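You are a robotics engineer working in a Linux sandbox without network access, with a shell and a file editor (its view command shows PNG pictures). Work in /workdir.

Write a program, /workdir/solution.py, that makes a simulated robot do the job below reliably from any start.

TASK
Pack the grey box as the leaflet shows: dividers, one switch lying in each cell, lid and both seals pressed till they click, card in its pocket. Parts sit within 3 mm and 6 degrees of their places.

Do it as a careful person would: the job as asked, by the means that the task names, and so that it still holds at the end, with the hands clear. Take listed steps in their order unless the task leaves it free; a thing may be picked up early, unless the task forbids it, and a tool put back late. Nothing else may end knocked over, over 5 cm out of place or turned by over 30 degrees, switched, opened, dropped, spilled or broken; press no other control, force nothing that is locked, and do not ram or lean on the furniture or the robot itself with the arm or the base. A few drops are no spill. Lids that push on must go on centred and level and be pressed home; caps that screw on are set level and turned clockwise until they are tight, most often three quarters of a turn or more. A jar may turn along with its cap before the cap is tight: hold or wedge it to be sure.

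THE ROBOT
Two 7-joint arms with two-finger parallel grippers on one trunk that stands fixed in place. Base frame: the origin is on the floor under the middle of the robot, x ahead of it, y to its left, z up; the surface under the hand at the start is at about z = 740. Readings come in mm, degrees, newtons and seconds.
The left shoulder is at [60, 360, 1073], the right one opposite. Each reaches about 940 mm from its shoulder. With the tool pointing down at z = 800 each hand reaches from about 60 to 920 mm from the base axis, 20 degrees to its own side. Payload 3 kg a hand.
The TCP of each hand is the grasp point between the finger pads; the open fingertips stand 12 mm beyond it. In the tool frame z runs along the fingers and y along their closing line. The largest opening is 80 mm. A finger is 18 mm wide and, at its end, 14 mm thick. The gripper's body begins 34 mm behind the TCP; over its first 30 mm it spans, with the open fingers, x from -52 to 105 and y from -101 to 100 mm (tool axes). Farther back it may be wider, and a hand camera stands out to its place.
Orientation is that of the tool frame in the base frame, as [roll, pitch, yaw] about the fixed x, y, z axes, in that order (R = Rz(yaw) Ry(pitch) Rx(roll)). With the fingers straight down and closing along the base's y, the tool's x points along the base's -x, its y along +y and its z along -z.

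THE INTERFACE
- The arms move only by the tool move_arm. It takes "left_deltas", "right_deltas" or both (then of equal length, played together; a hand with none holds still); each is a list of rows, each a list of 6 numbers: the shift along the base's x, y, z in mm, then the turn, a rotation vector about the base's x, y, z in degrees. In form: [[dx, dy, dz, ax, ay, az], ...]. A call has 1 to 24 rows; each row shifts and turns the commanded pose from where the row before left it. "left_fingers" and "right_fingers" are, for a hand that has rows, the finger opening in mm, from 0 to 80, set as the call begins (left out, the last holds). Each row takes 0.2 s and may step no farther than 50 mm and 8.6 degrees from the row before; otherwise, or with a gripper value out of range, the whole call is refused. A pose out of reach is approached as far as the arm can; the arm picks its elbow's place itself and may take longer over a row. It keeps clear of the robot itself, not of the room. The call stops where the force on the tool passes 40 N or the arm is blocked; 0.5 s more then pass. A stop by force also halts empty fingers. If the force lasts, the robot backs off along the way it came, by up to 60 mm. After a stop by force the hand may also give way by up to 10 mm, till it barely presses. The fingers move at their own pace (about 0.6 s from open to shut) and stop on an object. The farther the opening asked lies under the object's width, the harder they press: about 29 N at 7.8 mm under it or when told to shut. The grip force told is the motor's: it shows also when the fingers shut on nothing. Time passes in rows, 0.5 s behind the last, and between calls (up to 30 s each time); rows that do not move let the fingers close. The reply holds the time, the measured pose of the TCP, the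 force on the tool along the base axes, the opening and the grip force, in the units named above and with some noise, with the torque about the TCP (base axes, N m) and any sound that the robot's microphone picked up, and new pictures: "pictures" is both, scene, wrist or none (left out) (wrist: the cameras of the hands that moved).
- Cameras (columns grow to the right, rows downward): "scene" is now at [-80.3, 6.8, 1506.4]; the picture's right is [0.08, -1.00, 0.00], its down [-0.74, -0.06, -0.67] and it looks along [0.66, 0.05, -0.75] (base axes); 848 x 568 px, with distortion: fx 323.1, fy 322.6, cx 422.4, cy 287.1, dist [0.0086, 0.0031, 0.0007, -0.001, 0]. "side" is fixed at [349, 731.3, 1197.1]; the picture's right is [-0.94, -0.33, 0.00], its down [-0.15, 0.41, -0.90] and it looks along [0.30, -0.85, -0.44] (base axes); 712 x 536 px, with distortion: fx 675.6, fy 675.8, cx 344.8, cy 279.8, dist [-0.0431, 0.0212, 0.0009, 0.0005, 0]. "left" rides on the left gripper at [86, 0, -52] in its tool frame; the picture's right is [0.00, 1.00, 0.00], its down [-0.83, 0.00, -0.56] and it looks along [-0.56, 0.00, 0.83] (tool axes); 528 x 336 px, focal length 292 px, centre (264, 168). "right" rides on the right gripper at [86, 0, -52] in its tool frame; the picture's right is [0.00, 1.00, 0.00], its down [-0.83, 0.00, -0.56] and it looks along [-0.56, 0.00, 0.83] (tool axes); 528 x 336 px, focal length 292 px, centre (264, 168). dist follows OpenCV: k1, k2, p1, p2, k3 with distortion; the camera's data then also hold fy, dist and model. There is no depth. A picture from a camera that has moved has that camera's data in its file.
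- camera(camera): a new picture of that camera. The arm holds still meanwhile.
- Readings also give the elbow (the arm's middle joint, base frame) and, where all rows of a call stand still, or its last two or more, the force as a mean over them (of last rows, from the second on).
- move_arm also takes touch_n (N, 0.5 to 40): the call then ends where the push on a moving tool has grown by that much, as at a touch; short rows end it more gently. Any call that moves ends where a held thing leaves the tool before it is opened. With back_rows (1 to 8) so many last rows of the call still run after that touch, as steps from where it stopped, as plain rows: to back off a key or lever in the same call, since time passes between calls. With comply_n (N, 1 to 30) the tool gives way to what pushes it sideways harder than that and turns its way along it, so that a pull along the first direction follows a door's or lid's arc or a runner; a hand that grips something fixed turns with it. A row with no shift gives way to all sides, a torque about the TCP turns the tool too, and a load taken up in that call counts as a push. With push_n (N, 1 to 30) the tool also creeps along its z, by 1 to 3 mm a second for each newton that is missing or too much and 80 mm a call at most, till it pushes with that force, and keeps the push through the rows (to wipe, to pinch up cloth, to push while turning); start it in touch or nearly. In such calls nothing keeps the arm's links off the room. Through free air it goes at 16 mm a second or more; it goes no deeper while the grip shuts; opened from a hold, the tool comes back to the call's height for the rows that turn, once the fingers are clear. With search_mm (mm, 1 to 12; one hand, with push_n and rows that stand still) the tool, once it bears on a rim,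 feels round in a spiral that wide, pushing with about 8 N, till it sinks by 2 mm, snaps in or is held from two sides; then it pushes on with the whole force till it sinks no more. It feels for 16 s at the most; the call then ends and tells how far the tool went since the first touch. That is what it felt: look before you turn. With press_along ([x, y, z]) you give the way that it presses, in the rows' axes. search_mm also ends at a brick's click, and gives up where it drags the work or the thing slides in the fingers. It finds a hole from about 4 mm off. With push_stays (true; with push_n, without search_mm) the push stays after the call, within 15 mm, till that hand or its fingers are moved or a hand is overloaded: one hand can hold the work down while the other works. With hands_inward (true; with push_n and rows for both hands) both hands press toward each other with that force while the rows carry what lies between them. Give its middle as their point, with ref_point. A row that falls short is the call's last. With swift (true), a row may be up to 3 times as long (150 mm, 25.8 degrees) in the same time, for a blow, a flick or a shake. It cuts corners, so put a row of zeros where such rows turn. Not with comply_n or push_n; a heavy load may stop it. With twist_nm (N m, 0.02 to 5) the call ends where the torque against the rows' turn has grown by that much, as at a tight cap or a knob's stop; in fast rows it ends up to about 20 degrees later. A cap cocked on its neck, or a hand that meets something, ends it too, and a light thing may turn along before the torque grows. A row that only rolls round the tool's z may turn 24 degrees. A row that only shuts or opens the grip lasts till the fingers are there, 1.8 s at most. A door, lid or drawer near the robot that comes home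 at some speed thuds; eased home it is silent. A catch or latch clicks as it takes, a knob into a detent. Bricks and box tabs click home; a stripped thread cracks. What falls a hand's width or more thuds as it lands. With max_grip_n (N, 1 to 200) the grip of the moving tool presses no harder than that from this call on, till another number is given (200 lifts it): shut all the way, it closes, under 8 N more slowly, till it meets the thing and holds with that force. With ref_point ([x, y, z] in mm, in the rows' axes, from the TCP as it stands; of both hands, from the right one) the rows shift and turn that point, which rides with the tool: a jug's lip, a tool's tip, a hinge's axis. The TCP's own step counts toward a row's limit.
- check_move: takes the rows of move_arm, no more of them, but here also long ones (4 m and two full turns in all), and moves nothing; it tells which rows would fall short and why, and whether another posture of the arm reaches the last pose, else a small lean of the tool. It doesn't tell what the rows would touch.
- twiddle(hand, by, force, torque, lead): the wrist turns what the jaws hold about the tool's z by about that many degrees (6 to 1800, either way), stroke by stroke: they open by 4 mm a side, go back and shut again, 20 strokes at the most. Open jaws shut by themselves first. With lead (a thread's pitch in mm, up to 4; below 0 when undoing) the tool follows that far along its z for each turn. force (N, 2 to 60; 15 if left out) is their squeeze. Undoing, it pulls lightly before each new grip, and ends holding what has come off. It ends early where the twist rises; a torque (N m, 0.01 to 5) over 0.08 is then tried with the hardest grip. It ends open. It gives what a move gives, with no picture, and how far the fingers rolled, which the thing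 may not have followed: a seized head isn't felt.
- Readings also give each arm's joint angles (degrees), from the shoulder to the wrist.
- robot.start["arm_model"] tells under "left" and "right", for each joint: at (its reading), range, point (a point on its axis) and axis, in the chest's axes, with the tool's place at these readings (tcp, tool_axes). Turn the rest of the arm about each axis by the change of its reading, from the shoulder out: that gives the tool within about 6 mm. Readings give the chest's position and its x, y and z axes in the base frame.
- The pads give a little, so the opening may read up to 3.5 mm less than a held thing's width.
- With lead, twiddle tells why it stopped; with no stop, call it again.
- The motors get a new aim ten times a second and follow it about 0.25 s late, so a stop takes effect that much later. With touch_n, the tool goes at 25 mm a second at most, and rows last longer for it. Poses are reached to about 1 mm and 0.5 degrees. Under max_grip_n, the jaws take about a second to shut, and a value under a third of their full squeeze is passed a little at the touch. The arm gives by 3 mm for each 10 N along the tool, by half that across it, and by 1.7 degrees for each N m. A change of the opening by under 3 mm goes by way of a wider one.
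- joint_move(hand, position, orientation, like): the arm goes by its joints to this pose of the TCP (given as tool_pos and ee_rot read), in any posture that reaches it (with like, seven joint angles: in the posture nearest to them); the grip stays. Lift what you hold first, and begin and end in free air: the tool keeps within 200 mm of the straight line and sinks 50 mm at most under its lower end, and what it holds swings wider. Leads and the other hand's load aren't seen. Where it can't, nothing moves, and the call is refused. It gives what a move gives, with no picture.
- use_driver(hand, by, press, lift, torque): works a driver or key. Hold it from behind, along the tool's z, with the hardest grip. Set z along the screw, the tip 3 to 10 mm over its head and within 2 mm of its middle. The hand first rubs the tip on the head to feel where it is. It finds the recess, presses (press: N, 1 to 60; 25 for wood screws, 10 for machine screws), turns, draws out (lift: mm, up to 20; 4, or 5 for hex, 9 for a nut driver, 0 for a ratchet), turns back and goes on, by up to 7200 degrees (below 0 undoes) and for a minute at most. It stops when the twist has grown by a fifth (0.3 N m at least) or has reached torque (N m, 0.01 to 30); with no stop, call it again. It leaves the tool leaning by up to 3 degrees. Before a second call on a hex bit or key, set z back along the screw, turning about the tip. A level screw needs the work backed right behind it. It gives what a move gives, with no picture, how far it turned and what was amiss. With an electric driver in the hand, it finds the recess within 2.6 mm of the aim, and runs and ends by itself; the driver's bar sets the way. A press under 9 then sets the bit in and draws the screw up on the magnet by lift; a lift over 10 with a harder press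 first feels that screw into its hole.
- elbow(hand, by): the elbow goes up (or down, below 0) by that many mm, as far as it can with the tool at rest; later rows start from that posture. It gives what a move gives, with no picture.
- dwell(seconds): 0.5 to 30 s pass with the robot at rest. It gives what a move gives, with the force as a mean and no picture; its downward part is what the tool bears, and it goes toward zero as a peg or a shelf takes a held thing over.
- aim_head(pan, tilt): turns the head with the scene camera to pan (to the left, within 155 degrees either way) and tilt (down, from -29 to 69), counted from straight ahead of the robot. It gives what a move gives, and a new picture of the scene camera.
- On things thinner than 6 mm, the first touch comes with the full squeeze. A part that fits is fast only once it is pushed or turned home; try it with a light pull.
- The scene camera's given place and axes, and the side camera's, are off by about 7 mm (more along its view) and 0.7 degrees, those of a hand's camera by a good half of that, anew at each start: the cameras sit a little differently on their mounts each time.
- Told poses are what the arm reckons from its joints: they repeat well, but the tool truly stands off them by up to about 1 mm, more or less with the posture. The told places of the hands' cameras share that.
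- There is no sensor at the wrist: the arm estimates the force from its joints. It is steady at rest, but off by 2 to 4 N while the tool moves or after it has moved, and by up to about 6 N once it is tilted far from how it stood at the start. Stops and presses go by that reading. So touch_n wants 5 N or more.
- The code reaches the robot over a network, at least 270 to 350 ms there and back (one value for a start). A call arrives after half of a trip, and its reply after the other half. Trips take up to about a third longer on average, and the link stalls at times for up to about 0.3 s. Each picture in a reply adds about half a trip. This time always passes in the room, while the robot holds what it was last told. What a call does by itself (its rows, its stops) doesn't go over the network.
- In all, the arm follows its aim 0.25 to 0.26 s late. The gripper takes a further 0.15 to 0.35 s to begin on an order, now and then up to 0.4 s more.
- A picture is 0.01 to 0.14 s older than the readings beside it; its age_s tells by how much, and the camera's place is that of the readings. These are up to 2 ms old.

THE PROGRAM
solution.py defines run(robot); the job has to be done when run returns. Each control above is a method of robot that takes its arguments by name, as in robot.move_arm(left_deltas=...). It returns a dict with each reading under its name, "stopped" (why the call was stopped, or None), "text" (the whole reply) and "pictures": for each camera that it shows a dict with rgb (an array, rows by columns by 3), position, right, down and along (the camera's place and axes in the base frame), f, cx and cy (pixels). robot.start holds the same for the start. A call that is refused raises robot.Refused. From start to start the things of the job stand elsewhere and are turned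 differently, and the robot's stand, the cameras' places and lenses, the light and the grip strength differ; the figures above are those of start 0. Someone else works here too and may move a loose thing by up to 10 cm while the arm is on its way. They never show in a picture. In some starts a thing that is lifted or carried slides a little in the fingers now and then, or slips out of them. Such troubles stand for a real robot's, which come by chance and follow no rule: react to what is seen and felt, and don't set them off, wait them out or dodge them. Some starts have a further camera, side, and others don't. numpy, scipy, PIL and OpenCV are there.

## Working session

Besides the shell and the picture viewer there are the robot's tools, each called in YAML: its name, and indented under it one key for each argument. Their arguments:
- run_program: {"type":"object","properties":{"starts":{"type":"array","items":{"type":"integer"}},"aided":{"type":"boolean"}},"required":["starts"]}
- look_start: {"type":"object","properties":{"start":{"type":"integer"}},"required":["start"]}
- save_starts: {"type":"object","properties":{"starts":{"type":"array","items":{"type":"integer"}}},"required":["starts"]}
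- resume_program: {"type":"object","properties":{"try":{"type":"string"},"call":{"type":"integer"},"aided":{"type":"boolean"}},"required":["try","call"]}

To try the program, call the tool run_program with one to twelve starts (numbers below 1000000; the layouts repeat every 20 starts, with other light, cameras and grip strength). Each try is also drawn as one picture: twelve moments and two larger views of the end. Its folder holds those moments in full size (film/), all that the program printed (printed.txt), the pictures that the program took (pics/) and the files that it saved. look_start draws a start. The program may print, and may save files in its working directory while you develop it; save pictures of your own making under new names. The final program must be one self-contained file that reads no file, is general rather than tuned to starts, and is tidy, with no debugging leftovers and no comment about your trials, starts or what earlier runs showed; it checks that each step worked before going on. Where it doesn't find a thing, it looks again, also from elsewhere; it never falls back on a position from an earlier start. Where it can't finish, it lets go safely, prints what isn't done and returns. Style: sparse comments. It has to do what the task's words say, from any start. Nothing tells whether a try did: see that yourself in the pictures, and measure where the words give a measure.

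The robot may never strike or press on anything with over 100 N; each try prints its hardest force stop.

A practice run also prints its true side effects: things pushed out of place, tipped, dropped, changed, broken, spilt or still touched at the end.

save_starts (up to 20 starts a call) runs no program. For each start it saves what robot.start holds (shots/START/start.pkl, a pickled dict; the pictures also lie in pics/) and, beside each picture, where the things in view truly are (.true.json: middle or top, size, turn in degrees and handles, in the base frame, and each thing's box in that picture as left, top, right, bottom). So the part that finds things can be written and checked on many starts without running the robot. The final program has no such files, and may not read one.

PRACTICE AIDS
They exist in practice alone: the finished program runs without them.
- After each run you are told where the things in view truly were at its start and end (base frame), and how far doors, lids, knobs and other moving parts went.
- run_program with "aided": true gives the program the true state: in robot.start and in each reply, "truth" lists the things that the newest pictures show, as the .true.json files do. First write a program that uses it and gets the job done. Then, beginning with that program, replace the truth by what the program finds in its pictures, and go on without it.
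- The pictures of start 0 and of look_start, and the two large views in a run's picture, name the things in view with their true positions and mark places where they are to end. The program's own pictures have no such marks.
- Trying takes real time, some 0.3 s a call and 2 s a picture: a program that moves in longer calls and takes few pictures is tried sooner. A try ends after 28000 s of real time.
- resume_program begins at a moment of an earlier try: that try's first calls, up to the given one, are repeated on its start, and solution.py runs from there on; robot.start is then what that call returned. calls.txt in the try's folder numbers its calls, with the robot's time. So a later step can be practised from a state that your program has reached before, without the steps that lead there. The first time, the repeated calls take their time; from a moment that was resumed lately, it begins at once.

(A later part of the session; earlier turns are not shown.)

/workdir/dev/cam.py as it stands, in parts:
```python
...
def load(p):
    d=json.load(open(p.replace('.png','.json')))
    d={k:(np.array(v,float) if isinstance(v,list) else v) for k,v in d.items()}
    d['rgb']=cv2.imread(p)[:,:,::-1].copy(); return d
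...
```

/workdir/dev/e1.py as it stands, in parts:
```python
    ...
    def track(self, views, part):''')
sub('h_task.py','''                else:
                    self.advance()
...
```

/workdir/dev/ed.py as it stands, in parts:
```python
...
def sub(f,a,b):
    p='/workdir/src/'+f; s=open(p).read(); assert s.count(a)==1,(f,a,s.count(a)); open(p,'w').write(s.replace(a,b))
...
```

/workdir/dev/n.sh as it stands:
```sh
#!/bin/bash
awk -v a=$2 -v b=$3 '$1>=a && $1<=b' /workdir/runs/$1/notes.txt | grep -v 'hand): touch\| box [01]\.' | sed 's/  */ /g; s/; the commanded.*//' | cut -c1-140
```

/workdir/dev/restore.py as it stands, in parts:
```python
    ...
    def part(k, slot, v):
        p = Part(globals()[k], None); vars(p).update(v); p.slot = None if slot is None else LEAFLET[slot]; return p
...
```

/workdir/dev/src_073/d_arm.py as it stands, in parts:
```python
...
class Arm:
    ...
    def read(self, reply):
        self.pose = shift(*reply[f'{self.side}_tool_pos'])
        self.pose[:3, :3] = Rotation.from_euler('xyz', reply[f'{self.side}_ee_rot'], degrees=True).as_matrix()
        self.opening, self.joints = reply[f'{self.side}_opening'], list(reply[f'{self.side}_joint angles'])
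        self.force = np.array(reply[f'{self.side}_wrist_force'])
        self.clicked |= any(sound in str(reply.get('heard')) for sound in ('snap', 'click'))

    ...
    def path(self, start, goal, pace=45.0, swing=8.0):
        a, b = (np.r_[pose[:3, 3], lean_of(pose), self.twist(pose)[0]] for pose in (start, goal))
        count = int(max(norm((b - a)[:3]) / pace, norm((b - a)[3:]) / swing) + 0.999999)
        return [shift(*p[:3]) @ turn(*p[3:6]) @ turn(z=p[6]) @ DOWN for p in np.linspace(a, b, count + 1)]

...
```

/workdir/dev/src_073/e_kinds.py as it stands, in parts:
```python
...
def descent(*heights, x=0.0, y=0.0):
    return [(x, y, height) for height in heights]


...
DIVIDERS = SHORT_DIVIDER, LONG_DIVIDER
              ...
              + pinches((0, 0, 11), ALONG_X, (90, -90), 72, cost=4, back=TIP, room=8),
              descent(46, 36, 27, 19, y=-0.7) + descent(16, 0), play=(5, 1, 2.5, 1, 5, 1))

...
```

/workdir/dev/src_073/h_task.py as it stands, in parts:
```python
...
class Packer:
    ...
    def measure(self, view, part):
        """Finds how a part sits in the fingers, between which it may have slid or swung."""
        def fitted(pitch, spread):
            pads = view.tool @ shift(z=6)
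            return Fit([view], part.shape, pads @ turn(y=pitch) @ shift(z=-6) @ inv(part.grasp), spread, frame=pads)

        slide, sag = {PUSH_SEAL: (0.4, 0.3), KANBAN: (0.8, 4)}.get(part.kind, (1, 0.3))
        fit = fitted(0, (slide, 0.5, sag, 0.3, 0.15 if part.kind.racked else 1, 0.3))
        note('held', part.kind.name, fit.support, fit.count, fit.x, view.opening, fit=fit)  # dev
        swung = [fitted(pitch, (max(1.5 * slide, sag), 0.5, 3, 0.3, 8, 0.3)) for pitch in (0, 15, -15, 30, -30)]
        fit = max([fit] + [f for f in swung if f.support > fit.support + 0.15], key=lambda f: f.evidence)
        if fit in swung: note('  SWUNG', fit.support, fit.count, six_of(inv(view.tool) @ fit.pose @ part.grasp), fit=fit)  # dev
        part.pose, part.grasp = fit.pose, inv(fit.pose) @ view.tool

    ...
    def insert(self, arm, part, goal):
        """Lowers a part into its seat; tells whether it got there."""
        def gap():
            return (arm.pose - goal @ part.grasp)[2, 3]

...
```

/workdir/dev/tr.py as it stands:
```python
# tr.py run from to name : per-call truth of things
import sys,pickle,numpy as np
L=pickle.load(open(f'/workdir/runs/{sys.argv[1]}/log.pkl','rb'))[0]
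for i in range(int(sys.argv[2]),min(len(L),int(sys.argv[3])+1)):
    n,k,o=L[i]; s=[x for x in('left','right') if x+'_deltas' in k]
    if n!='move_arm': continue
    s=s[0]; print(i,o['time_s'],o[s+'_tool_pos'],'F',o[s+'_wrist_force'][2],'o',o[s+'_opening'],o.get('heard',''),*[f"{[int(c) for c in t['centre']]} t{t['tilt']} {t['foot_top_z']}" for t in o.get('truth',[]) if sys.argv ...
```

run_program:
  starts: [148,149,151,152,153,156,157,179]
  aided: true

```text
start 148: the program ran to its end; ended at 1545 s after 574 calls; force stops 0; side effects: none; picture: runs/073_start148/film.png
truly, at the start (base frame, mm): grey returnable box middle [546.0, -53.0, 760.0], turned -90.0 degrees; short divider middle [419.0, -148.0, 759.0], turned -90.0 degrees; short divider middle [385.0, -148.0, 759.0], turned -90.0 degrees; long divider middle [453.0, -148.0, 759.0], turned -90.0 degrees; finished switch middle [514.0, 227.0, 751.0], turned -24.0 degrees; finished switch middle [618.0, 204.0, 751.0], turned 29.0 degrees; finished switch middle [762.0, 220.0, 751.0], turned 160.0 degrees; finished switch middle [593.0, 131.0, 751.0], turned 1.0 degrees; finished switch middle [510.0, 137.0, 751.0], turned 71.0 degrees; finished switch middle [673.0, 96.0, 751.0], turned 134.0 degrees; pink kanban card middle [350.0, -148.0, 768.0], turned -90.0 degrees; yellow box lid middle [391.0, 91.0, 753.0], turned -84.0 degrees; red push seal middle [680.0, -38.0, 752.0], turned -139.0 degrees; red push seal middle [653.0, -254.0, 752.0], turned 122.0 degrees; white glide track middle [588.0, 323.0, 759.0], turned -90.0 degrees; grey pipe rail middle [586.0, 400.0, 760.0], turned 0.0 degrees
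truly, at the end (base frame, mm): grey returnable box middle [548.0, -54.0, 760.0], turned -90.0 degrees; short divider middle [553.0, -85.0, 760.0], turned 180.0 degrees; short divider middle [554.0, -22.0, 760.0], turned 0.0 degrees; long divider middle [553.0, -54.0, 760.0], turned -90.0 degrees; finished switch middle [582.0, 11.0, 755.0], turned -91.0 degrees; finished switch middle [582.0, -118.0, 755.0], turned -90.0 degrees; finished switch middle [525.0, 11.0, 755.0], turned -90.0 degrees; finished switch middle [581.0, -54.0, 755.0], turned -90.0 degrees; finished switch middle [526.0, -54.0, 755.0], turned -89.0 degrees; finished switch middle [524.0, -119.0, 755.0], turned -90.0 degrees; pink kanban card middle [489.0, -53.0, 769.0], turned -90.0 degrees; yellow box lid middle [553.0, -54.0, 786.0], turned -90.0 degrees; red push seal middle [553.0, -164.0, 778.0], turned -165.0 degrees; red push seal middle [554.0, 56.0, 778.0], turned -37.0 degrees; short blue post middle [432.0, 648.0, 775.0], turned -90.0 degrees; short blue post middle [432.0, 472.0, 775.0], turned -90.0 degrees
truly, parts that move: first cover tip slides from 0 (shut) to 4 (open) mm: 0 at the start, 0 to 0 on the way, 0 at the end; second cover tip slides from 0 (shut) to 4 (open) mm: 0 at the start, 0 to 0 on the way, 0 at the end
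143 a part slipped out of the fingers; 153 a part slipped out of the fingers; 201 a part slipped out of the fingers; 218 a part slipped out of the fingers; 236 a part slipped out of the fingers; 291 the fingers missed a switch; 328 the left arm fell short; 415 a part slipped out of the fingers; 505 a part slipped out of the fingers; 530 a card is not where it was
cpu 318 s, calls 575

start 149: the program ran to its end; ended at 1171 s after 472 calls; force stops 0; side effects: none; picture: runs/073_start149/film.png
truly, at the start (base frame, mm): grey returnable box middle [714.0, -46.0, 760.0], turned -90.0 degrees; short divider middle [569.0, -148.0, 759.0], turned -90.0 degrees; short divider middle [535.0, -148.0, 759.0], turned -90.0 degrees; long divider middle [603.0, -148.0, 759.0], turned -90.0 degrees; finished switch middle [664.0, 240.0, 751.0], turned -6.0 degrees; finished switch middle [833.0, 118.0, 751.0], turned 20.0 degrees; finished switch middle [825.0, 193.0, 751.0], turned 25.0 degrees; finished switch middle [739.0, 224.0, 751.0], turned 33.0 degrees; finished switch middle [732.0, 153.0, 751.0], turned -2.0 degrees; finished switch middle [827.0, -18.0, 751.0], turned -85.0 degrees; pink kanban card middle [500.0, -148.0, 768.0], turned -90.0 degrees; yellow box lid middle [544.0, 126.0, 753.0], turned -89.0 degrees; red push seal middle [521.0, -291.0, 752.0], turned -174.0 degrees; red push seal middle [857.0, -76.0, 752.0], turned 116.0 degrees; steel pipe clip middle [510.0, 328.0, 753.0], turned -97.0 degrees; small yellow bin middle [588.0, 328.0, 761.0], turned 3.0 degrees
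truly, at the end (base frame, mm): grey returnable box middle [713.0, -42.0, 760.0], turned -90.0 degrees; short divider middle [719.0, -75.0, 760.0], turned 180.0 degrees; short divider middle [719.0, -11.0, 760.0], turned 180.0 degrees; long divider middle [719.0, -43.0, 760.0], turned -90.0 degrees; finished switch middle [691.0, -42.0, 755.0], turned -89.0 degrees; finished switch middle [690.0, -108.0, 755.0], turned -90.0 degrees; finished switch middle [749.0, 22.0, 755.0], turned -89.0 degrees; finished switch middle [692.0, 22.0, 755.0], turned -90.0 degrees; finished switch middle [747.0, -107.0, 755.0], turned -90.0 degrees; finished switch middle [747.0, -43.0, 755.0], turned -90.0 degrees; pink kanban card middle [655.0, -43.0, 769.0], turned -90.0 degrees; yellow box lid middle [719.0, -42.0, 786.0], turned -90.0 degrees; red push seal middle [720.0, 68.0, 778.0], turned 73.0 degrees; red push seal middle [719.0, -152.0, 778.0], turned 85.0 degrees; green sign middle [506.0, 560.0, 766.0], turned -90.0 degrees; short blue post middle [582.0, 648.0, 775.0], turned -90.0 degrees
truly, parts that move: first cover tip slides from 0 (shut) to 4 (open) mm: 0 at the start, 0 to 0 on the way, 0 at the end; second cover tip slides from 0 (shut) to 4 (open) mm: 0 at the start, 0 to 0 on the way, 0 at the end
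107 a part slipped out of the fingers; 158 a part slipped out of the fingers; 267 a switch is not where it was; 376 a part slipped out of the fingers
cpu 217 s, calls 473

start 151: the program ran to its end; ended at 1429 s after 543 calls; force stops 0; side effects: none; picture: runs/073_start151/film.png
truly, at the start (base frame, mm): grey returnable box middle [556.0, 56.0, 760.0], turned -91.0 degrees; short divider middle [419.0, -48.0, 759.0], turned -90.0 degrees; short divider middle [385.0, -48.0, 759.0], turned -90.0 degrees; long divider middle [453.0, -48.0, 759.0], turned -90.0 degrees; finished switch middle [581.0, 306.0, 751.0], turned -14.0 degrees; finished switch middle [730.0, 339.0, 751.0], turned -84.0 degrees; finished switch middle [693.0, 131.0, 751.0], turned 178.0 degrees; finished switch middle [512.0, 236.0, 751.0], turned -4.0 degrees; finished switch middle [661.0, 306.0, 751.0], turned -10.0 degrees; finished switch middle [683.0, 217.0, 751.0], turned -29.0 degrees; pink kanban card middle [350.0, -48.0, 768.0], turned -90.0 degrees; yellow box lid middle [394.0, 215.0, 753.0], turned -93.0 degrees; red push seal middle [522.0, -201.0, 752.0], turned 168.0 degrees; red push seal middle [518.0, -154.0, 752.0], turned -137.0 degrees; fourth cover tip middle [670.0, -364.0, 758.0], slid to 0.0 (shut 0.0, open 4.0); second cover tip middle [590.0, -364.0, 758.0], slid to 0.0 (shut 0.0, open 4.0)
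truly, at the end (base frame, mm): grey returnable box middle [561.0, 55.0, 760.0], turned -91.0 degrees; short divider middle [568.0, 87.0, 760.0], turned -1.0 degrees; short divider middle [566.0, 23.0, 760.0], turned 179.0 degrees; long divider middle [566.0, 55.0, 760.0], turned -91.0 degrees; finished switch middle [534.0, -8.0, 755.0], turned -92.0 degrees; finished switch middle [593.0, 55.0, 755.0], turned -91.0 degrees; finished switch middle [537.0, 120.0, 755.0], turned -91.0 degrees; finished switch middle [592.0, -10.0, 755.0], turned -90.0 degrees; finished switch middle [536.0, 56.0, 755.0], turned -91.0 degrees; finished switch middle [594.0, 118.0, 755.0], turned -92.0 degrees; pink kanban card middle [503.0, 57.0, 769.0], turned -91.0 degrees; yellow box lid middle [567.0, 55.0, 786.0], turned -91.0 degrees; red push seal middle [564.0, -55.0, 778.0], turned -163.0 degrees; red push seal middle [569.0, 165.0, 778.0], turned -29.0 degrees; long cream post middle [432.0, 510.0, 787.0], turned -90.0 degrees; short blue post middle [432.0, 572.0, 775.0], turned -90.0 degrees
truly, parts that move: fourth cover tip slides from 0 (shut) to 4 (open) mm: 0 at the start, 0 to 0 on the way, 0 at the end; second cover tip slides from 0 (shut) to 4 (open) mm: 0 at the start, 0 to 0 on the way, 0 at the end; first cover tip slides from 0 (shut) to 4 (open) mm: 0 at the start, 0 to 0 on the way, 0 at the end
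80 a part slipped out of the fingers; 172 a part slipped out of the fingers; 202 a part slipped out of the fingers; 286 a switch is not where it was; 348 a lid is not where it was; 369 a part slipped out of the fingers; 437 a part slipped out of the fingers; 497 a part slipped out of the fingers
cpu 340 s, calls 544

start 152: the program ran to its end; ended at 1176 s after 439 calls; force stops 0; side effects: none; picture: runs/073_start152/film.png
truly, at the start (base frame, mm): grey returnable box middle [552.0, -6.0, 760.0], turned -87.0 degrees; short divider middle [419.0, -98.0, 759.0], turned -90.0 degrees; short divider middle [385.0, -98.0, 759.0], turned -90.0 degrees; long divider middle [453.0, -98.0, 759.0], turned -90.0 degrees; finished switch middle [514.0, 275.0, 751.0], turned -9.0 degrees; finished switch middle [698.0, 68.0, 751.0], turned -71.0 degrees; finished switch middle [602.0, 257.0, 751.0], turned 24.0 degrees; finished switch middle [524.0, 203.0, 751.0], turned -12.0 degrees; finished switch middle [691.0, 156.0, 751.0], turned -114.0 degrees; finished switch middle [669.0, -187.0, 751.0], turned -86.0 degrees; pink kanban card middle [350.0, -98.0, 768.0], turned -90.0 degrees; yellow box lid middle [389.0, 145.0, 753.0], turned -96.0 degrees; red push seal middle [528.0, -203.0, 752.0], turned 6.0 degrees; red push seal middle [444.0, -231.0, 752.0], turned 31.0 degrees; second cover tip middle [590.0, -414.0, 758.0], slid to 0.0 (shut 0.0, open 4.0); fourth cover tip middle [670.0, -414.0, 758.0], slid to 0.0 (shut 0.0, open 4.0)
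truly, at the end (base frame, mm): grey returnable box middle [551.0, -6.0, 760.0], turned -87.0 degrees; short divider middle [555.0, 27.0, 760.0], turned -176.0 degrees; short divider middle [559.0, -37.0, 760.0], turned -177.0 degrees; long divider middle [557.0, -6.0, 760.0], turned -87.0 degrees; finished switch middle [582.0, 60.0, 755.0], turned -85.0 degrees; finished switch middle [528.0, -6.0, 755.0], turned -86.0 degrees; finished switch middle [585.0, -4.0, 755.0], turned -86.0 degrees; finished switch middle [589.0, -69.0, 755.0], turned -87.0 degrees; finished switch middle [525.0, 56.0, 755.0], turned -86.0 degrees; finished switch middle [533.0, -72.0, 755.0], turned -86.0 degrees; pink kanban card middle [493.0, -9.0, 769.0], turned -87.0 degrees; yellow box lid middle [557.0, -6.0, 786.0], turned -87.0 degrees; red push seal middle [550.0, 104.0, 778.0], turned 78.0 degrees; red push seal middle [564.0, -115.0, 778.0], turned 94.0 degrees; short blue post middle [432.0, 522.0, 775.0], turned -90.0 degrees; long cream post middle [432.0, 460.0, 787.0], turned -90.0 degrees
truly, parts that move: second cover tip slides from 0 (shut) to 4 (open) mm: 0 at the start, 0 to 0 on the way, 0 at the end; fourth cover tip slides from 0 (shut) to 4 (open) mm: 0 at the start, 0 to 0 on the way, 0 at the end; first cover tip slides from 0 (shut) to 4 (open) mm: 0 at the start, 0 to 0 on the way, 0 at the end
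143 a part slipped out of the fingers; 189 a part slipped out of the fingers; 241 a switch is not where it was; 359 a part slipped out of the fingers
cpu 206 s, calls 440

start 153: the program ran to its end; ended at 1202 s after 468 calls; force stops 0; side effects: none; picture: runs/073_start153/film.png
truly, at the start (base frame, mm): grey returnable box middle [704.0, 59.0, 760.0], turned -85.0 degrees; short divider middle [569.0, -48.0, 759.0], turned -90.0 degrees; short divider middle [535.0, -48.0, 759.0], turned -90.0 degrees; long divider middle [603.0, -48.0, 759.0], turned -90.0 degrees; finished switch middle [657.0, 232.0, 751.0], turned 48.0 degrees; finished switch middle [833.0, 73.0, 751.0], turned -171.0 degrees; finished switch middle [743.0, 230.0, 751.0], turned 79.0 degrees; finished switch middle [808.0, 319.0, 751.0], turned -105.0 degrees; finished switch middle [886.0, 323.0, 751.0], turned 67.0 degrees; finished switch middle [825.0, 153.0, 751.0], turned -9.0 degrees; pink kanban card middle [500.0, -48.0, 768.0], turned -90.0 degrees; yellow box lid middle [538.0, 237.0, 753.0], turned -89.0 degrees; red push seal middle [641.0, -152.0, 752.0], turned -19.0 degrees; red push seal middle [592.0, -173.0, 752.0], turned -76.0 degrees; steel pipe clip middle [510.0, 428.0, 753.0], turned -97.0 degrees; small yellow bin middle [588.0, 428.0, 761.0], turned 3.0 degrees
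truly, at the end (base frame, mm): grey returnable box middle [703.0, 58.0, 760.0], turned -86.0 degrees; short divider middle [707.0, 90.0, 760.0], turned 4.0 degrees; short divider middle [711.0, 26.0, 760.0], turned 4.0 degrees; long divider middle [708.0, 58.0, 760.0], turned -86.0 degrees; finished switch middle [738.0, 60.0, 755.0], turned -85.0 degrees; finished switch middle [675.0, 121.0, 755.0], turned -86.0 degrees; finished switch middle [684.0, -8.0, 755.0], turned -86.0 degrees; finished switch middle [732.0, 124.0, 755.0], turned -85.0 degrees; finished switch middle [680.0, 56.0, 755.0], turned -86.0 degrees; finished switch middle [741.0, -4.0, 755.0], turned -85.0 degrees; pink kanban card middle [645.0, 53.0, 769.0], turned -86.0 degrees; yellow box lid middle [709.0, 59.0, 786.0], turned -86.0 degrees; red push seal middle [701.0, 168.0, 778.0], turned 18.0 degrees; red push seal middle [717.0, -51.0, 778.0], turned 19.0 degrees; long cream post middle [582.0, 510.0, 787.0], turned -90.0 degrees; short blue post middle [582.0, 572.0, 775.0], turned -90.0 degrees
truly, parts that move: first cover tip slides from 0 (shut) to 4 (open) mm: 0 at the start, 0 to 0 on the way, 0 at the end; second cover tip slides from 0 (shut) to 4 (open) mm: 0 at the start, 0 to 0 on the way, 0 at the end
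78 a part slipped out of the fingers; 119 a part slipped out of the fingers; 203 a part slipped out of the fingers; 325 a part slipped out of the fingers; 370 a part slipped out of the fingers
cpu 287 s, calls 469

start 156: the program ran to its end; ended at 984 s after 399 calls; force stops 0; side effects: none; picture: runs/073_start156/film.png
truly, at the start (base frame, mm): grey returnable box middle [664.0, -96.0, 760.0], turned -90.0 degrees; short divider middle [519.0, -198.0, 759.0], turned -90.0 degrees; short divider middle [485.0, -198.0, 759.0], turned -90.0 degrees; long divider middle [553.0, -198.0, 759.0], turned -90.0 degrees; finished switch middle [838.0, 236.0, 751.0], turned 6.0 degrees; finished switch middle [785.0, -27.0, 751.0], turned 59.0 degrees; finished switch middle [662.0, 189.0, 751.0], turned -81.0 degrees; finished switch middle [678.0, 90.0, 751.0], turned -24.0 degrees; finished switch middle [744.0, 163.0, 751.0], turned 89.0 degrees; finished switch middle [758.0, 80.0, 751.0], turned -16.0 degrees; pink kanban card middle [450.0, -198.0, 768.0], turned -90.0 degrees; yellow box lid middle [514.0, 53.0, 753.0], turned -91.0 degrees; red push seal middle [798.0, -129.0, 752.0], turned -67.0 degrees; red push seal middle [577.0, -94.0, 752.0], turned 120.0 degrees; small yellow bin middle [538.0, 278.0, 761.0], turned 3.0 degrees; steel pipe clip middle [460.0, 278.0, 753.0], turned -97.0 degrees
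truly, at the end (base frame, mm): grey returnable box middle [663.0, -95.0, 760.0], turned -90.0 degrees; short divider middle [668.0, -127.0, 760.0], turned 180.0 degrees; short divider middle [669.0, -63.0, 760.0], turned 180.0 degrees; long divider middle [668.0, -95.0, 760.0], turned -90.0 degrees; finished switch middle [640.0, -160.0, 755.0], turned -90.0 degrees; finished switch middle [697.0, -160.0, 755.0], turned -90.0 degrees; finished switch middle [696.0, -31.0, 755.0], turned -90.0 degrees; finished switch middle [641.0, -31.0, 755.0], turned -90.0 degrees; finished switch middle [642.0, -96.0, 755.0], turned -89.0 degrees; finished switch middle [697.0, -96.0, 755.0], turned -90.0 degrees; pink kanban card middle [604.0, -95.0, 769.0], turned -90.0 degrees; yellow box lid middle [668.0, -95.0, 786.0], turned -90.0 degrees; red push seal middle [668.0, -205.0, 778.0], turned -67.0 degrees; red push seal middle [669.0, 15.0, 778.0], turned -63.0 degrees; short blue post middle [532.0, 598.0, 775.0], turned -90.0 degrees; green sign middle [456.0, 510.0, 766.0], turned -90.0 degrees
truly, parts that move: first cover tip slides from 0 (shut) to 4 (open) mm: 0 at the start, 0 to 0 on the way, 0 at the end
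251 a part slipped out of the fingers; 282 the fingers missed a seal; 337 a part slipped out of the fingers; 357 a card is not where it was
cpu 184 s, calls 400

start 157: the program ran to its end; ended at 1252 s after 493 calls; force stops 0; side effects: none; picture: runs/073_start157/film.png
truly, at the start (base frame, mm): grey returnable box middle [664.0, -46.0, 760.0], turned -90.0 degrees; short divider middle [519.0, -148.0, 759.0], turned -90.0 degrees; short divider middle [485.0, -148.0, 759.0], turned -90.0 degrees; long divider middle [553.0, -148.0, 759.0], turned -90.0 degrees; finished switch middle [615.0, 223.0, 751.0], turned 94.0 degrees; finished switch middle [795.0, -91.0, 751.0], turned -154.0 degrees; finished switch middle [680.0, 192.0, 751.0], turned 0.0 degrees; finished switch middle [661.0, 116.0, 751.0], turned -157.0 degrees; finished switch middle [799.0, 227.0, 751.0], turned 172.0 degrees; finished switch middle [796.0, 79.0, 751.0], turned 21.0 degrees; pink kanban card middle [450.0, -148.0, 768.0], turned -90.0 degrees; yellow box lid middle [504.0, 122.0, 753.0], turned -87.0 degrees; red push seal middle [682.0, -266.0, 752.0], turned -42.0 degrees; red push seal middle [461.0, -47.0, 752.0], turned -99.0 degrees; small yellow bin middle [538.0, 328.0, 761.0], turned 3.0 degrees; steel pipe clip middle [460.0, 328.0, 753.0], turned -97.0 degrees
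truly, at the end (base frame, mm): grey returnable box middle [664.0, -45.0, 760.0], turned -91.0 degrees; short divider middle [671.0, -13.0, 760.0], turned 179.0 degrees; short divider middle [670.0, -77.0, 760.0], turned 179.0 degrees; long divider middle [670.0, -45.0, 760.0], turned -91.0 degrees; finished switch middle [640.0, -44.0, 755.0], turned -91.0 degrees; finished switch middle [697.0, -112.0, 755.0], turned -90.0 degrees; finished switch middle [699.0, 19.0, 755.0], turned -90.0 degrees; finished switch middle [699.0, -46.0, 755.0], turned -90.0 degrees; finished switch middle [643.0, 19.0, 755.0], turned -91.0 degrees; finished switch middle [640.0, -109.0, 755.0], turned -91.0 degrees; pink kanban card middle [606.0, -44.0, 769.0], turned -91.0 degrees; yellow box lid middle [670.0, -45.0, 786.0], turned -91.0 degrees; red push seal middle [668.0, -155.0, 778.0], turned -148.0 degrees; red push seal middle [672.0, 65.0, 778.0], turned -104.0 degrees; green sign middle [456.0, 560.0, 766.0], turned -90.0 degrees; short blue post middle [532.0, 648.0, 775.0], turned -90.0 degrees
truly, parts that move: first cover tip slides from 0 (shut) to 4 (open) mm: 0 at the start, 0 to 0 on the way, 0 at the end; second cover tip slides from 0 (shut) to 4 (open) mm: 0 at the start, 0 to 0 on the way, 0 at the end
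182 a part slipped out of the fingers; 252 a part slipped out of the fingers; 319 a part slipped out of the fingers; 397 a part slipped out of the fingers; 409 the fingers missed a card; 425 stopped in row 8 (left hand): the held thing lef; 427 a part slipped out of the fingers; 448 a card is not where it was
cpu 258 s, calls 494

start 179: the program ran to its end; ended at 1029 s after 449 calls; force stops 0; side effects: none; picture: runs/073_start179/film.png
truly, at the start (base frame, mm): grey returnable box middle [725.0, -158.0, 760.0], turned -79.0 degrees; short divider middle [519.0, -248.0, 759.0], turned -90.0 degrees; short divider middle [485.0, -248.0, 759.0], turned -90.0 degrees; long divider middle [553.0, -248.0, 759.0], turned -90.0 degrees; finished switch middle [616.0, 95.0, 751.0], turned -4.0 degrees; finished switch middle [617.0, 15.0, 751.0], turned -2.0 degrees; finished switch middle [694.0, 86.0, 751.0], turned 1.0 degrees; finished switch middle [706.0, 13.0, 751.0], turned -1.0 degrees; finished switch middle [843.0, 179.0, 751.0], turned 94.0 degrees; finished switch middle [780.0, 107.0, 751.0], turned 81.0 degrees; pink kanban card middle [450.0, -248.0, 768.0], turned -90.0 degrees; yellow box lid middle [499.0, 20.0, 753.0], turned -90.0 degrees; red push seal middle [474.0, -134.0, 752.0], turned -110.0 degrees; red push seal middle [639.0, -335.0, 752.0], turned 140.0 degrees; small yellow bin middle [538.0, 228.0, 761.0], turned 3.0 degrees; steel pipe clip middle [460.0, 228.0, 753.0], turned -97.0 degrees
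truly, at the end (base frame, mm): grey returnable box middle [732.0, -157.0, 760.0], turned -90.0 degrees; short divider middle [738.0, -124.0, 760.0], turned -179.0 degrees; short divider middle [738.0, -188.0, 760.0], turned -179.0 degrees; long divider middle [738.0, -156.0, 760.0], turned -90.0 degrees; finished switch middle [767.0, -156.0, 755.0], turned -88.0 degrees; finished switch middle [766.0, -221.0, 755.0], turned -89.0 degrees; finished switch middle [710.0, -221.0, 755.0], turned -88.0 degrees; finished switch middle [765.0, -93.0, 755.0], turned -89.0 degrees; finished switch middle [709.0, -93.0, 755.0], turned -89.0 degrees; finished switch middle [709.0, -157.0, 755.0], turned -89.0 degrees; pink kanban card middle [674.0, -157.0, 769.0], turned -90.0 degrees; yellow box lid middle [738.0, -156.0, 786.0], turned -90.0 degrees; red push seal middle [737.0, -46.0, 778.0], turned 102.0 degrees; red push seal middle [739.0, -266.0, 778.0], turned 50.0 degrees; short blue post middle [532.0, 548.0, 775.0], turned -90.0 degrees; black pipe saddle middle [460.0, 554.0, 762.0], turned -84.0 degrees
truly, parts that move: second cover tip slides from 0 (shut) to 4 (open) mm: 0 at the start, 0 to 0 on the way, 0 at the end
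99 a part is wedged in the box; 138 a part is wedged in the box; 353 a part slipped out of the fingers
cpu 157 s, calls 450
```

```bash
cd /workdir; python3 dev/score.py 073 | grep -v slide | cut -c1-170 | head -12; dev/n.sh 073_start179 60 172 | grep -v 'UNWIND\|locate \[' | cut -c1-115 | head -64
```

```text
== 073_start148 575 calls
  done 13 clicks 0 detours 0
  switches x [-0.7 -0.3 -0.7  0.   0.   0.7] y [-0.2 -0.2 -0.8 -1.2  0.2 -1.8] yaw [-1.  0.  0.  0.  1.  0.] tilt 0.0
== 073_start149 473 calls
  done 13 clicks 0 detours 0
  switches x [0.  1.7 0.3 0.3 0.7 1. ] y [ 0.2 -0.8  1.8  1.2 -0.2 -0.2] yaw [1. 0. 1. 0. 0. 0.] tilt 0.0
== 073_start151 544 calls
  done 14 clicks 0 detours 0
  switches x [-0.9 -0.6 -0.2  0.1 -0.6  0.8] y [-3.6 -2.3 -2.9 -2.1 -2.8 -2.4] yaw [-1.  0.  0.  1.  0. -1.] tilt 0.0
== 073_start152 440 calls
  done 12 clicks 0 detours 0
  switches x [ 0.  -1.2 -0.2  0.6  1.1  0.6] y [ 0.2 -0.7 -0.2  0.4 -0.5  0.8] yaw [2. 1. 1. 0. 1. 1.] tilt 0.0
62 feel True [ 1.17 0.31 3.04 -0.09 0.02 0.34] [1.3 1.6 0.8]
62 gap 0.04
63 press 12 [ 721.8 -192.1 774.3] [-2.6 -0.3 12.9] False
67 box 3.00 0.87 1062 [ 1.21 -0.45 -0.08 -0. -0.01 -0.1 ]
67 DONE short divider
67 track short divider 0.92 168 [-0.06 -0.3 0.05 0.11 -0.02 -0.01]
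67 ADMIT short divider [-0.06 -0.3 0.05 0.11 -0.02 -0.01]
67 PLAN long divider pack 2.09 right [ 552.56 -248.41 -89.91] [0. 0. 0.] hold 3 180.00 0.00
69 track long divider 0.95 394 [-0.21 0.74 0.67 0.17 -0.01 0.05]
73 grip 2.30 [-0.1 2.1 2.2]
75 MOVE pack 1.24 right [0. 0. 4. 0. 0. 0.]
76 held long divider 0.80 176 [ 0.33 -0.1 -0.07 -0.03 0.02 -0.21] 2.30
76 SWUNG 0.96 184 [-0.09 -0.22 -1.68 -0.62 4.55 -0.56]
87 feel True [-0.08 1.1 18.82 -0.22 -0.25 0.44] [ 1.1 -0.4 -1.5]
87 gap 15.82
88 box 4.00 0.09 497 [-3.44 1.77 -0.16 -0.01 -0.01 -0.28]
99 TROUBLE a part is wedged in the box
103 box 9.00 0.34 2796 [ 7.25 1.7 -0.1 0.01 0. -6.88]
104 box 9.00 0.34 1061 [ 5.96 1.52 0.05 0.02 -0. -5.63]
106 box 3.00 0.85 1061 [-1.43 -0.59 0.57 0.04 -0.03 0.09]
106 located long divider 1.10 0.98 [ -0.17 3.18 4.32 -0.08 -7.8 179.8 ]
106 ADMIT long divider [-0.17 3.18 0.32 4.97 -0.05 -0.04]
106 PLAN long divider pack 2.87 right [ 737.91 -155.63 -91.37] [0. 0. 0.] hold 3 180.00 5.00
108 track long divider 0.89 285 [ 0.6 0.39 0.18 -0.09 -0.01 -0.01]
112 grip 2.60 [-1.6 0.8 -0.1]
113 box 4.00 0.83 446 [ 2.59 -0.24 0.07 -0.13 -0.02 0.5 ]
114 MOVE pack 1.25 right [0. 0. 4. 0. 0. 0.]
115 held long divider 0.78 176 [-0.05 -0.12 -0.1 -0.09 0.01 -0.21] 2.30
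115 SWUNG 0.95 184 [-0.82 -0.24 -1.86 -0.61 3.92 -0.52]
116 box 3.00 0.87 1000 [ 2.23 -0.5 0.12 -0.02 -0.02 0.53]
117 held long divider 0.94 181 [ 0.67 -0.05 -0.19 0.08 0.04 0.01] 2.30
128 feel True [ 0.27 0.26 17.74 -0.44 0.13 0.12] [1.1 0. 0.1]
128 gap 14.74
129 box 4.00 0.11 492 [-2.37 1.52 -0.13 -0. -0.01 0.48]
133 feel True [ 1.94 0.3 0.33 0.1 -0.09 -0.42] [2.6 3.4 1.5]
138 TROUBLE a part is wedged in the box
142 box 3.00 0.83 2803 [ 0.33 -0.11 -0.25 -0.02 -0.02 -0.34]
142 located long divider 1 0.78 [-3.6 -0.22 19.83 0.31 3.43 0.07]
142 PLAN long divider pack 2.49 right [ 737.57 -153.37 -91.28] [0. 0. 0.] hold 3 180.00 0.00
144 track long divider 0.76 415 [ 1.81 0.15 0.03 -0.11 0.1 2.13]
148 grip 2.30 [0.9 0.7 0. ]
149 box 4.00 0.84 526 [ 0.24 -0.55 0.13 -0.1 -0.02 2.2 ]
150 MOVE pack 1.25 right [0. 0. 4. 0. 0. 0.]
151 held long divider 0.90 175 [ 0.17 -0.07 -0.12 -0.38 0.03 -0.5 ] 2.30
152 box 3.00 0.87 1003 [-0.03 -0.45 -0.04 -0.01 -0.01 2.2 ]
153 held long divider 0.83 174 [ 0.08 -0.09 -0.16 0.08 0.03 0.07] 2.30
164 feel True [ 0.53 -0.66 8.68 -0.06 -0. -0.21] [ 0.2 1.7 -1.2]
164 gap 5.68
165 press 12 [ 738.9 -167.7 775.7] [-1.7 2.1 11.2] False
169 box 3.00 0.88 1229 [ 0.43 -1.65 0.34 -0.01 -0.01 -0.47]
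169 DONE long divider
169 track long divider 0.99 256 [ 0.01 0.1 0.23 0.07 0. -0. ]
169 ADMIT long divider [ 0.01 0.1 0.23 0.07 0. -0. ]
169 PLAN switch pack 4.31 right [616.44 15.54 -0.67] [64.33 28.25 0. ] hold 7.40 0.00 0.00
171 track switch 0.88 171 [ 0.16 -0.22 0.24 -0.07 0.02 -0.75]
```

```bash
cd /workdir && python3 dev/score.py 073 | grep 'switches' | cut -c1-170 | tail -4; python3 dev/score.py 072 | grep 'switches' | sed 's/yaw.*//' | cut -c1-120; python3 dev/tr.py 073_start179 76 76 'long div'; python3 dev/tr.py 073_start179 115 115 'long div'; python3 dev/tr.py 073_start179 151 151 'long div';  python3 dev/tr.py 073_start151 330 543 returnable | grep 't0\|t[1-9]' | awk '{k=$10 $11; if(k!=p) print; p=k}' | cut -c1-110 | head -12;  grep 'SABOTAGE\|DONE' runs/073_start151/notes.txt | tail -8 | cut -c1-60
```

```text
  switches x [ 0.4 -0.5  0.2  0.5  0.4  0.2] y [ 0.8 -1.3 -1.3 -0.7 -0.8 -0.7] yaw [1. 0. 0. 1. 0. 1.] tilt 0.0
  switches x [0.7 0.7 0.3 0.3 1.  1. ] y [-0.8 -0.2 -1.2  0.2  1.2 -0.2] yaw [0. 0. 0. 0. 1. 0.] tilt 0.0
  switches x [-0.6  2.1 -0.3  0.4  0.7  0.1] y [-1.8 -0.1 -0.4  0.8  0.1 -0.6] yaw [0. 1. 1. 1. 0. 0.] tilt 0.0
  switches x [-1.  -0.3 -0.3  0.3  0.3  0. ] y [ 0.8 -0.2  0.2 -1.2 -0.8 -0.8] yaw [2. 1. 2. 1. 1. 1.] tilt 0.0
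  switches x [-0.4 -0.9 -0.7 -6.9  0.6  1.6] y [-0.9  0.3 -0.9 -5.1 -0.1 11.9] 
  switches x [-0.4 -0.8  0.2  0.5  0.2  0.4] y [ 0.4 -2.1 -1.3 -1.4 -0.7 -0.8] 
  switches x [0.3 1.7 1.  0.  1.3 0.7] y [-0.2 -0.2  0.8  1.2  0.2 -0.8] 
  switches x [ 0.6 -0.7  0.3  0.9 -1.1  0.6] y [-1.3 -0.4 -0.9 -0.1 -1.6 -1.8] 
  switches x [0.7 2.  1.  0.8 1.4 0.5] y [-1.2 -0.9 -1.5  0.2 -2.6 -1.2] 
  switches x [-1.3 -0.  -0.5 -0.4 -0.2 -0. ] y [-1.1 -0.8 -0.5  0.9  0.2 -2.4] 
  switches x [-0.6 -0.1  0.9 -0.6  0.2  0.2] y [ 0.4  1.2 -0.4 -0.2 -0.2 -0.8] 
  switches x [-0.1  0.3 -0.1  0.6  0.6  0.3] y [ 0.4  0.6 -0.1 -0.3 -0.8  0.1] 
  switches x [-0.6 -0.8 -0.   0.1  0.4 -0.1] y [ 0.4 -0.2  0.2  1.2  0.9 -0.4] 
  switches x [ 1.5  0.9  0.2  0.2  0.5 -0.1] y [-1.  -2.  -1.2 -1.8 -1.5 -1.5] 
76 188.6 [734.5, -169.8, 823.2] F 1.6 o 2.3  [732, -158, 808] t0 [792.0, 824.0]
115 302.9 [734.7, -167.5, 822.8] F 1.8 o 2.3  [735, -155, 808] t0 [792.0, 824.0]
151 378.6 [738.1, -168.1, 822.7] F 2.4 o 2.3  [738, -156, 808] t3 [786.0, 829.0]
341 836.5 [542.6, 56.7, 877.4] F 0.1 o 79.9  [555, 56, 760] t0 [740.0, 780.0]
391 1014.6 [561.1, 55.1, 797.2] F 6.0 o 9.5  [556, 56, 760] t0 [740.0, 780.0]
394 1020.4 [561.4, 55.1, 795.8] F 24.8 o 9.5 snap [556, 56, 760] t0 [740.0, 780.0]
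395 1022.0 [561.5, 55.0, 795.8] F 24.1 o 9.5  [556, 56, 760] t0 [740.0, 780.0]
484 1296.6 [541.5, 55.1, 875.9] F -1.6 o 79.9  [555, 56, 760] t0 [740.0, 780.0]
519 1381.0 [542.0, 55.4, 876.9] F 0.6 o 79.9  [560, 56, 760] t0 [740.0, 780.0]
531 1405.6 [502.1, 57.5, 842.5] F 1.6 o 0.7  [559, 56, 760] t0 [740.0, 780.0]
538 1415.0 [501.1, 57.0, 795.7] F 2.5 o 9.5  [561, 55, 760] t0 [740.0, 780.0]
366 SABOTAGE lid [ -48.12 -130.68   72.4 ]
400 DONE lid
422 DONE seal
434 SABOTAGE seal [-56.76  -1.46  92.73]
484 DONE seal
494 SABOTAGE card [-13.55 -66.18  67.39]
519 DONE card
541 DONE card
```

```bash
cd /workdir && dev/n.sh 073_start151 336 346 | grep ADMIT | cut -c1-60; dev/n.sh 073_start151 370 380 | grep ADMIT | cut -c1-60;  dev/n.sh 073_start151 497 541 | grep -v 'locate \[\|UNWIND' | cut -c1-110 | head -24; cat > dev/t1.py <<'EOF'
import glob,pickle,re
for f in sorted(glob.glob('runs/0[5-7]*/notes.txt')):
    if int(f[5:8])<55: continue
    L=open(f).read().split('\n'); LOG=None
    for a,b in zip(L,L[1:]):
        if 'SWUNG' in b and ('divider' in a):
            n=int(b.split()[0]); LOG=LOG or pickle.load(open(f.replace('notes.txt','log.pkl'),'rb'))[0]
            name=' '.join(a.split()[2:4]); o=LOG[n][2]
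            T=[t for t in o.get('truth',[]) if name in t['name'] and t['foot_top_z'][1]>795]
            if not T: continue
            h=T[0]['foot_top_z'][1]-T[0]['foot_top_z'][0]; w=189 if 'long' in name else 109
            x=b[b.index('[')+1:-1].split()
            print(f[5:-10],n,name[:5],a.split()[4],b.split()[2],'pitch',x[4],'z',x[2],'true tilt %.1f'%((h-32)/w*57.3))
EOF
python3 dev/t1.py | head -30
```

```text
341 ADMIT switch [-0.1 -0.39 -0.26 -0.08 0.07 -0.76]
344 ADMIT switch [-0.39 -0.28 0.25 -0.07 0.06 0.26]
344 ADMIT switch [-0.12 -0.29 -0.03 -0.03 0.08 0.68]
344 ADMIT switch [-0.25 0.55 -0.14 -0.07 0.08 0.74]
344 ADMIT switch [ 0. -0.14 0.03 -0.07 0.07 0.1 ]
344 ADMIT switch [ 0.39 -1.23 0.22 -0.02 0.06 0.12]
344 ADMIT switch [-0.26 -0.55 -0.18 -0.1 0.09 -0.84]
375 ADMIT switch [-0.36 -0.2 0.19 -0.06 0.06 0.56]
375 ADMIT switch [-0.17 -0.31 0.09 -0.05 0.07 0.68]
375 ADMIT switch [-0.14 0.56 -0.3 -0.07 0.08 0.54]
375 ADMIT switch [ 0.02 -0.1 -0. -0.05 0.07 0.35]
375 ADMIT switch [ 0.37 -1.26 0.13 -0.04 0.05 0.19]
375 ADMIT switch [-0.18 -0.52 -0.26 -0.1 0.06 -1.1 ]
497 TROUBLE a part slipped out of the fingers
500 box 3.00 0.83 1566 [-0.1 -0.38 -0.11 0.04 0.03 0.01]
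500 located card 0.97 0.87 [-10.38 -65.36 16.15 0.94 20.78 0.59]
500 PLAN card pack 3.53 left [495.34 67.39 -89.51] [ 0. -66. 0.] hold 1.50 0.00 11.00
502 track card 1.00 172 [ 0.13 1.32 -0.68 0.67 0.18 -0.27]
506 grip 0.70 [-0.4 -0.4 1.1]
508 MOVE pack 1.70 left [ 0. -66. 4. 0. 0. 0.]
509 held card 0.94 132 [-0.8 0.12 -0.95 0.17 -0.02 0.35] 0.70
515 gap 1.01
519 box 3.00 0.89 538 [ 4.56 0.14 -0.31 0.03 0.08 -0.22]
519 DONE card
519 track card 0.20 132 [0.16 0.01 0.06 1.04 0.02 0.03]
522 box 3.00 0.87 1516 [ 0.27 -0.36 0.11 -0. 0.03 -0. ]
522 located card 1 0.96 [ -0.73 -66.57 3.72 6.22 0.45 0.09]
522 ADMIT card [-0.73 -0.57 -0.28 6.22 0.45 0.09]
522 PLAN card pack 2.28 left [499.09 57.44 -91.21] [ 0. -66. 0.] hold 1.50 0.00 6.00
524 track card 1.00 126 [ 0.07 0.32 -0.25 0.29 -0.05 -0.47]
528 grip 0.70 [2.6 1. 2. ]
530 MOVE pack 0.91 left [ 0. -66. 4. 0. 0. 0.]
531 held card 0.98 124 [-0.41 0.16 -1.03 0.13 -0.01 0.29] 0.70
537 gap 0.74
541 box 3.00 0.87 572 [ 1.27 0.62 0.32 0.01 0.02 -0.11]
541 DONE card
541 track card 1.00 130 [ 0.19 0.1 -1.03 -3.62 0.13 0.06]
060_start92 67 short 0.04 0.25 pitch 39.26 z -5.28 true tilt 1.1
069_start133 74 long  0.73 0.91 pitch 3.3 z -2.95 true tilt 0.3
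072_start143 90 short 0.84 1.00 pitch -11.09 z -0.89 true tilt 0.0
072_start146 74 short 0.74 0.91 pitch 1.69 z 0.19 true tilt 1.6
073_start179 76 long  0.80 0.96 pitch 4.55 z -1.68 true tilt 0.0
073_start179 115 long  0.78 0.95 pitch 3.92 z -1.86 true tilt 0.0
```

```bash
cd /workdir && sed -i 's/<55: continue/<30 or int(f[5:8])>=55: continue/; s/0\[5-7\]/0[3-7]/' dev/t1.py && python3 dev/t1.py | head; python3 dev/tr.py 073_start151 513 518 kanban | cut -c1-120; cat > dev/t2.py <<'EOF'
import glob,pickle,re,numpy as np
out=[]
for f in sorted(glob.glob('runs/0[6-7]*/notes.txt')):
    L=open(f).read().split('\n')
    for i,l in enumerate(L):
        if 'DONE card' in l and ' box ' in L[i-1]:
            a=L[i-1]; x=np.array(a[a.index('[')+1:-1].split(),float)
            plan=[m for m in L[:i] if 'PLAN' in m][-1].split(); gap=[m for m in L[:i] if ' gap ' in m][-1].split()
            LOG=pickle.load(open(f.replace('notes.txt','log.pkl'),'rb'))[0]; n=int(gap[0]); o=LOG[n][2]; s=[k for k in LOG[n][1] if 'deltas' in k][0][:-7]
            out.append((round(float(np.hypot(*x[:2])),1),f[5:8]+f[14:-10],plan[-1][:-3],gap[-1],o[s+'_tool_pos'][2]))
out.sort(reverse=True); print(len(out)); print(out[:12]); print(np.percentile([o[4] for o in out],[0,10,50,90]))
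EOF
python3 dev/t2.py
```

```text
033_start15 152 long  0.65 0.96 pitch 8.79 z 5.08 true tilt 10.0
033_start15 185 long  0.80 0.98 pitch -8.69 z 0.28 true tilt 8.5
033_start16 99 long  0.69 0.93 pitch 7.73 z -0.83 true tilt 8.8
033_start16 129 long  0.54 0.75 pitch 9.27 z 6.79 true tilt 10.3
033_start18 124 long  0.67 1.00 pitch 8.27 z -1.47 true tilt 8.5
051_start37 177 short 0.16 0.87 pitch -19.19 z 1.54 true tilt 1.6
513 1370.6 [495.7, 57.5, 814.5] F 1.1 o 0.7  [495, 58, 788] t3 [763.0, 813.0]
514 1371.7 [496.9, 57.3, 811.6] F -0.2 o 0.7  [496, 58, 785] t3 [760.0, 810.0]
515 1373.3 [497.4, 57.4, 796.7] F 1.6 o 0.7  [497, 58, 770] t2 [745.0, 795.0]
516 1374.7 [497.8, 57.5, 796.7] F 3.0 o 9.5  [498, 57, 769] t9 [744.0, 794.0]
517 1375.9 [497.5, 60.6, 811.0] F -0.1 o 9.5  [498, 57, 769] t9 [744.0, 794.0]
518 1377.1 [497.4, 61.1, 841.9] F 0.8 o 9.5  [498, 57, 769] t9 [744.0, 794.0]
66
[(5.2, '072141', '0', '0.68', 796.2), (4.6, '073151', '11', '1.01', 796.7), (4.1, '061105', '0', '-0.40', 796.0), (3.6, '061109', '0', '1.17', 795.8), (3.5, '072144', '0', '1.46', 796.2), (3.4, '072143', '0', '6.82', 804.7), (2.8, '06095', '0', '0.80', 796.1), (2.7, '062117', '0', '1.65', 795.9), (2.6, '072155', '0', '0.59', 795.5), (2.2, '069159', '1', '1.15', 797.8), (2.0, '06098', '0', '1.19', 796.2), (1.9, '06095', '7', '1.25', 796.0)]
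[795.5  795.95 796.9  801.7 ]
```

```bash
cd /workdir && cat > dev/t2.py <<'EOF'
import glob,pickle,re,numpy as np,sys
out={'lid':[],'seal':[],'card':[]}; cards=[]
def vec(a): return np.array(a[a.index('[')+1:a.index(']')].split(),float)
for f in sorted(glob.glob('runs/'+sys.argv[1]+'*/notes.txt')):
    L=open(f).read().split('\n')
    for i,l in enumerate(L):
        for k in out:
            if 'DONE '+k in l and ' box ' in L[i-1]:
                x=vec(L[i-1]); gap=float([m for m in L[:i] if ' gap ' in m][-1].split()[-1])
                out[k].append((round(float(np.hypot(*x[:2])),1),f[5:8]+f[14:-10],gap))
                if k=='card' and gap>2: cards.append((gap,*vec(L[i+1])[[0,3]].round(1).tolist()))
for k,v in out.items(): v.sort(reverse=True); print(k,len(v),np.percentile([o[0] for o in v],[50,90]),v[:5])
print(sorted(cards))
EOF
python3 dev/t2.py '0[67]'
```

```text
lid 61 [0.9 1.6] [(2.6, '06097', 5.2), (1.9, '072155', 4.42), (1.7, '073156', 4.63), (1.7, '062125', 4.58), (1.7, '062123', 3.7)]
seal 122 [0.4 0.8] [(2.4, '061113', 4.53), (1.5, '060102', 3.84), (1.3, '062119', 4.01), (1.2, '073148', 4.31), (1.2, '060102', 4.11)]
card 66 [0.5  2.75] [(5.2, '072141', 0.68), (4.6, '073151', 1.01), (4.1, '061105', -0.4), (3.6, '061109', 1.17), (3.5, '072144', 1.46)]
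[(2.37, -0.5, -2.6), (6.82, -0.0, -0.0), (8.49, -0.4, -2.0), (8.91, 0.4, -3.4), (9.15, -0.2, -3.9), (10.07, -0.4, -3.4)]
```

```bash
cd /workdir && python3 - <<'EOF'
import sys; sys.path.insert(0,'dev')
from ed import sub, redef
sub('e_kinds.py',"descent(16, 0), play","descent(16, 3), play")
sub('h_task.py','''        swung = [fitted(pitch, (max(1.5 * slide, sag), 0.5, 3, 0.3, 8, 0.3)) for pitch in (0, 15, -15, 30, -30)]
''','''        pitches = () if part.kind in DIVIDERS and part.width <= 3 else (0, 15, -15, 30, -30)
        swung = [fitted(pitch, (max(1.5 * slide, sag), 0.5, 3, 0.3, 8, 0.3)) for pitch in pitches]
''')
EOF
cp -r src dev/src_074; ./build.sh dev/logger.py
```

```text
1954 solution.py
```

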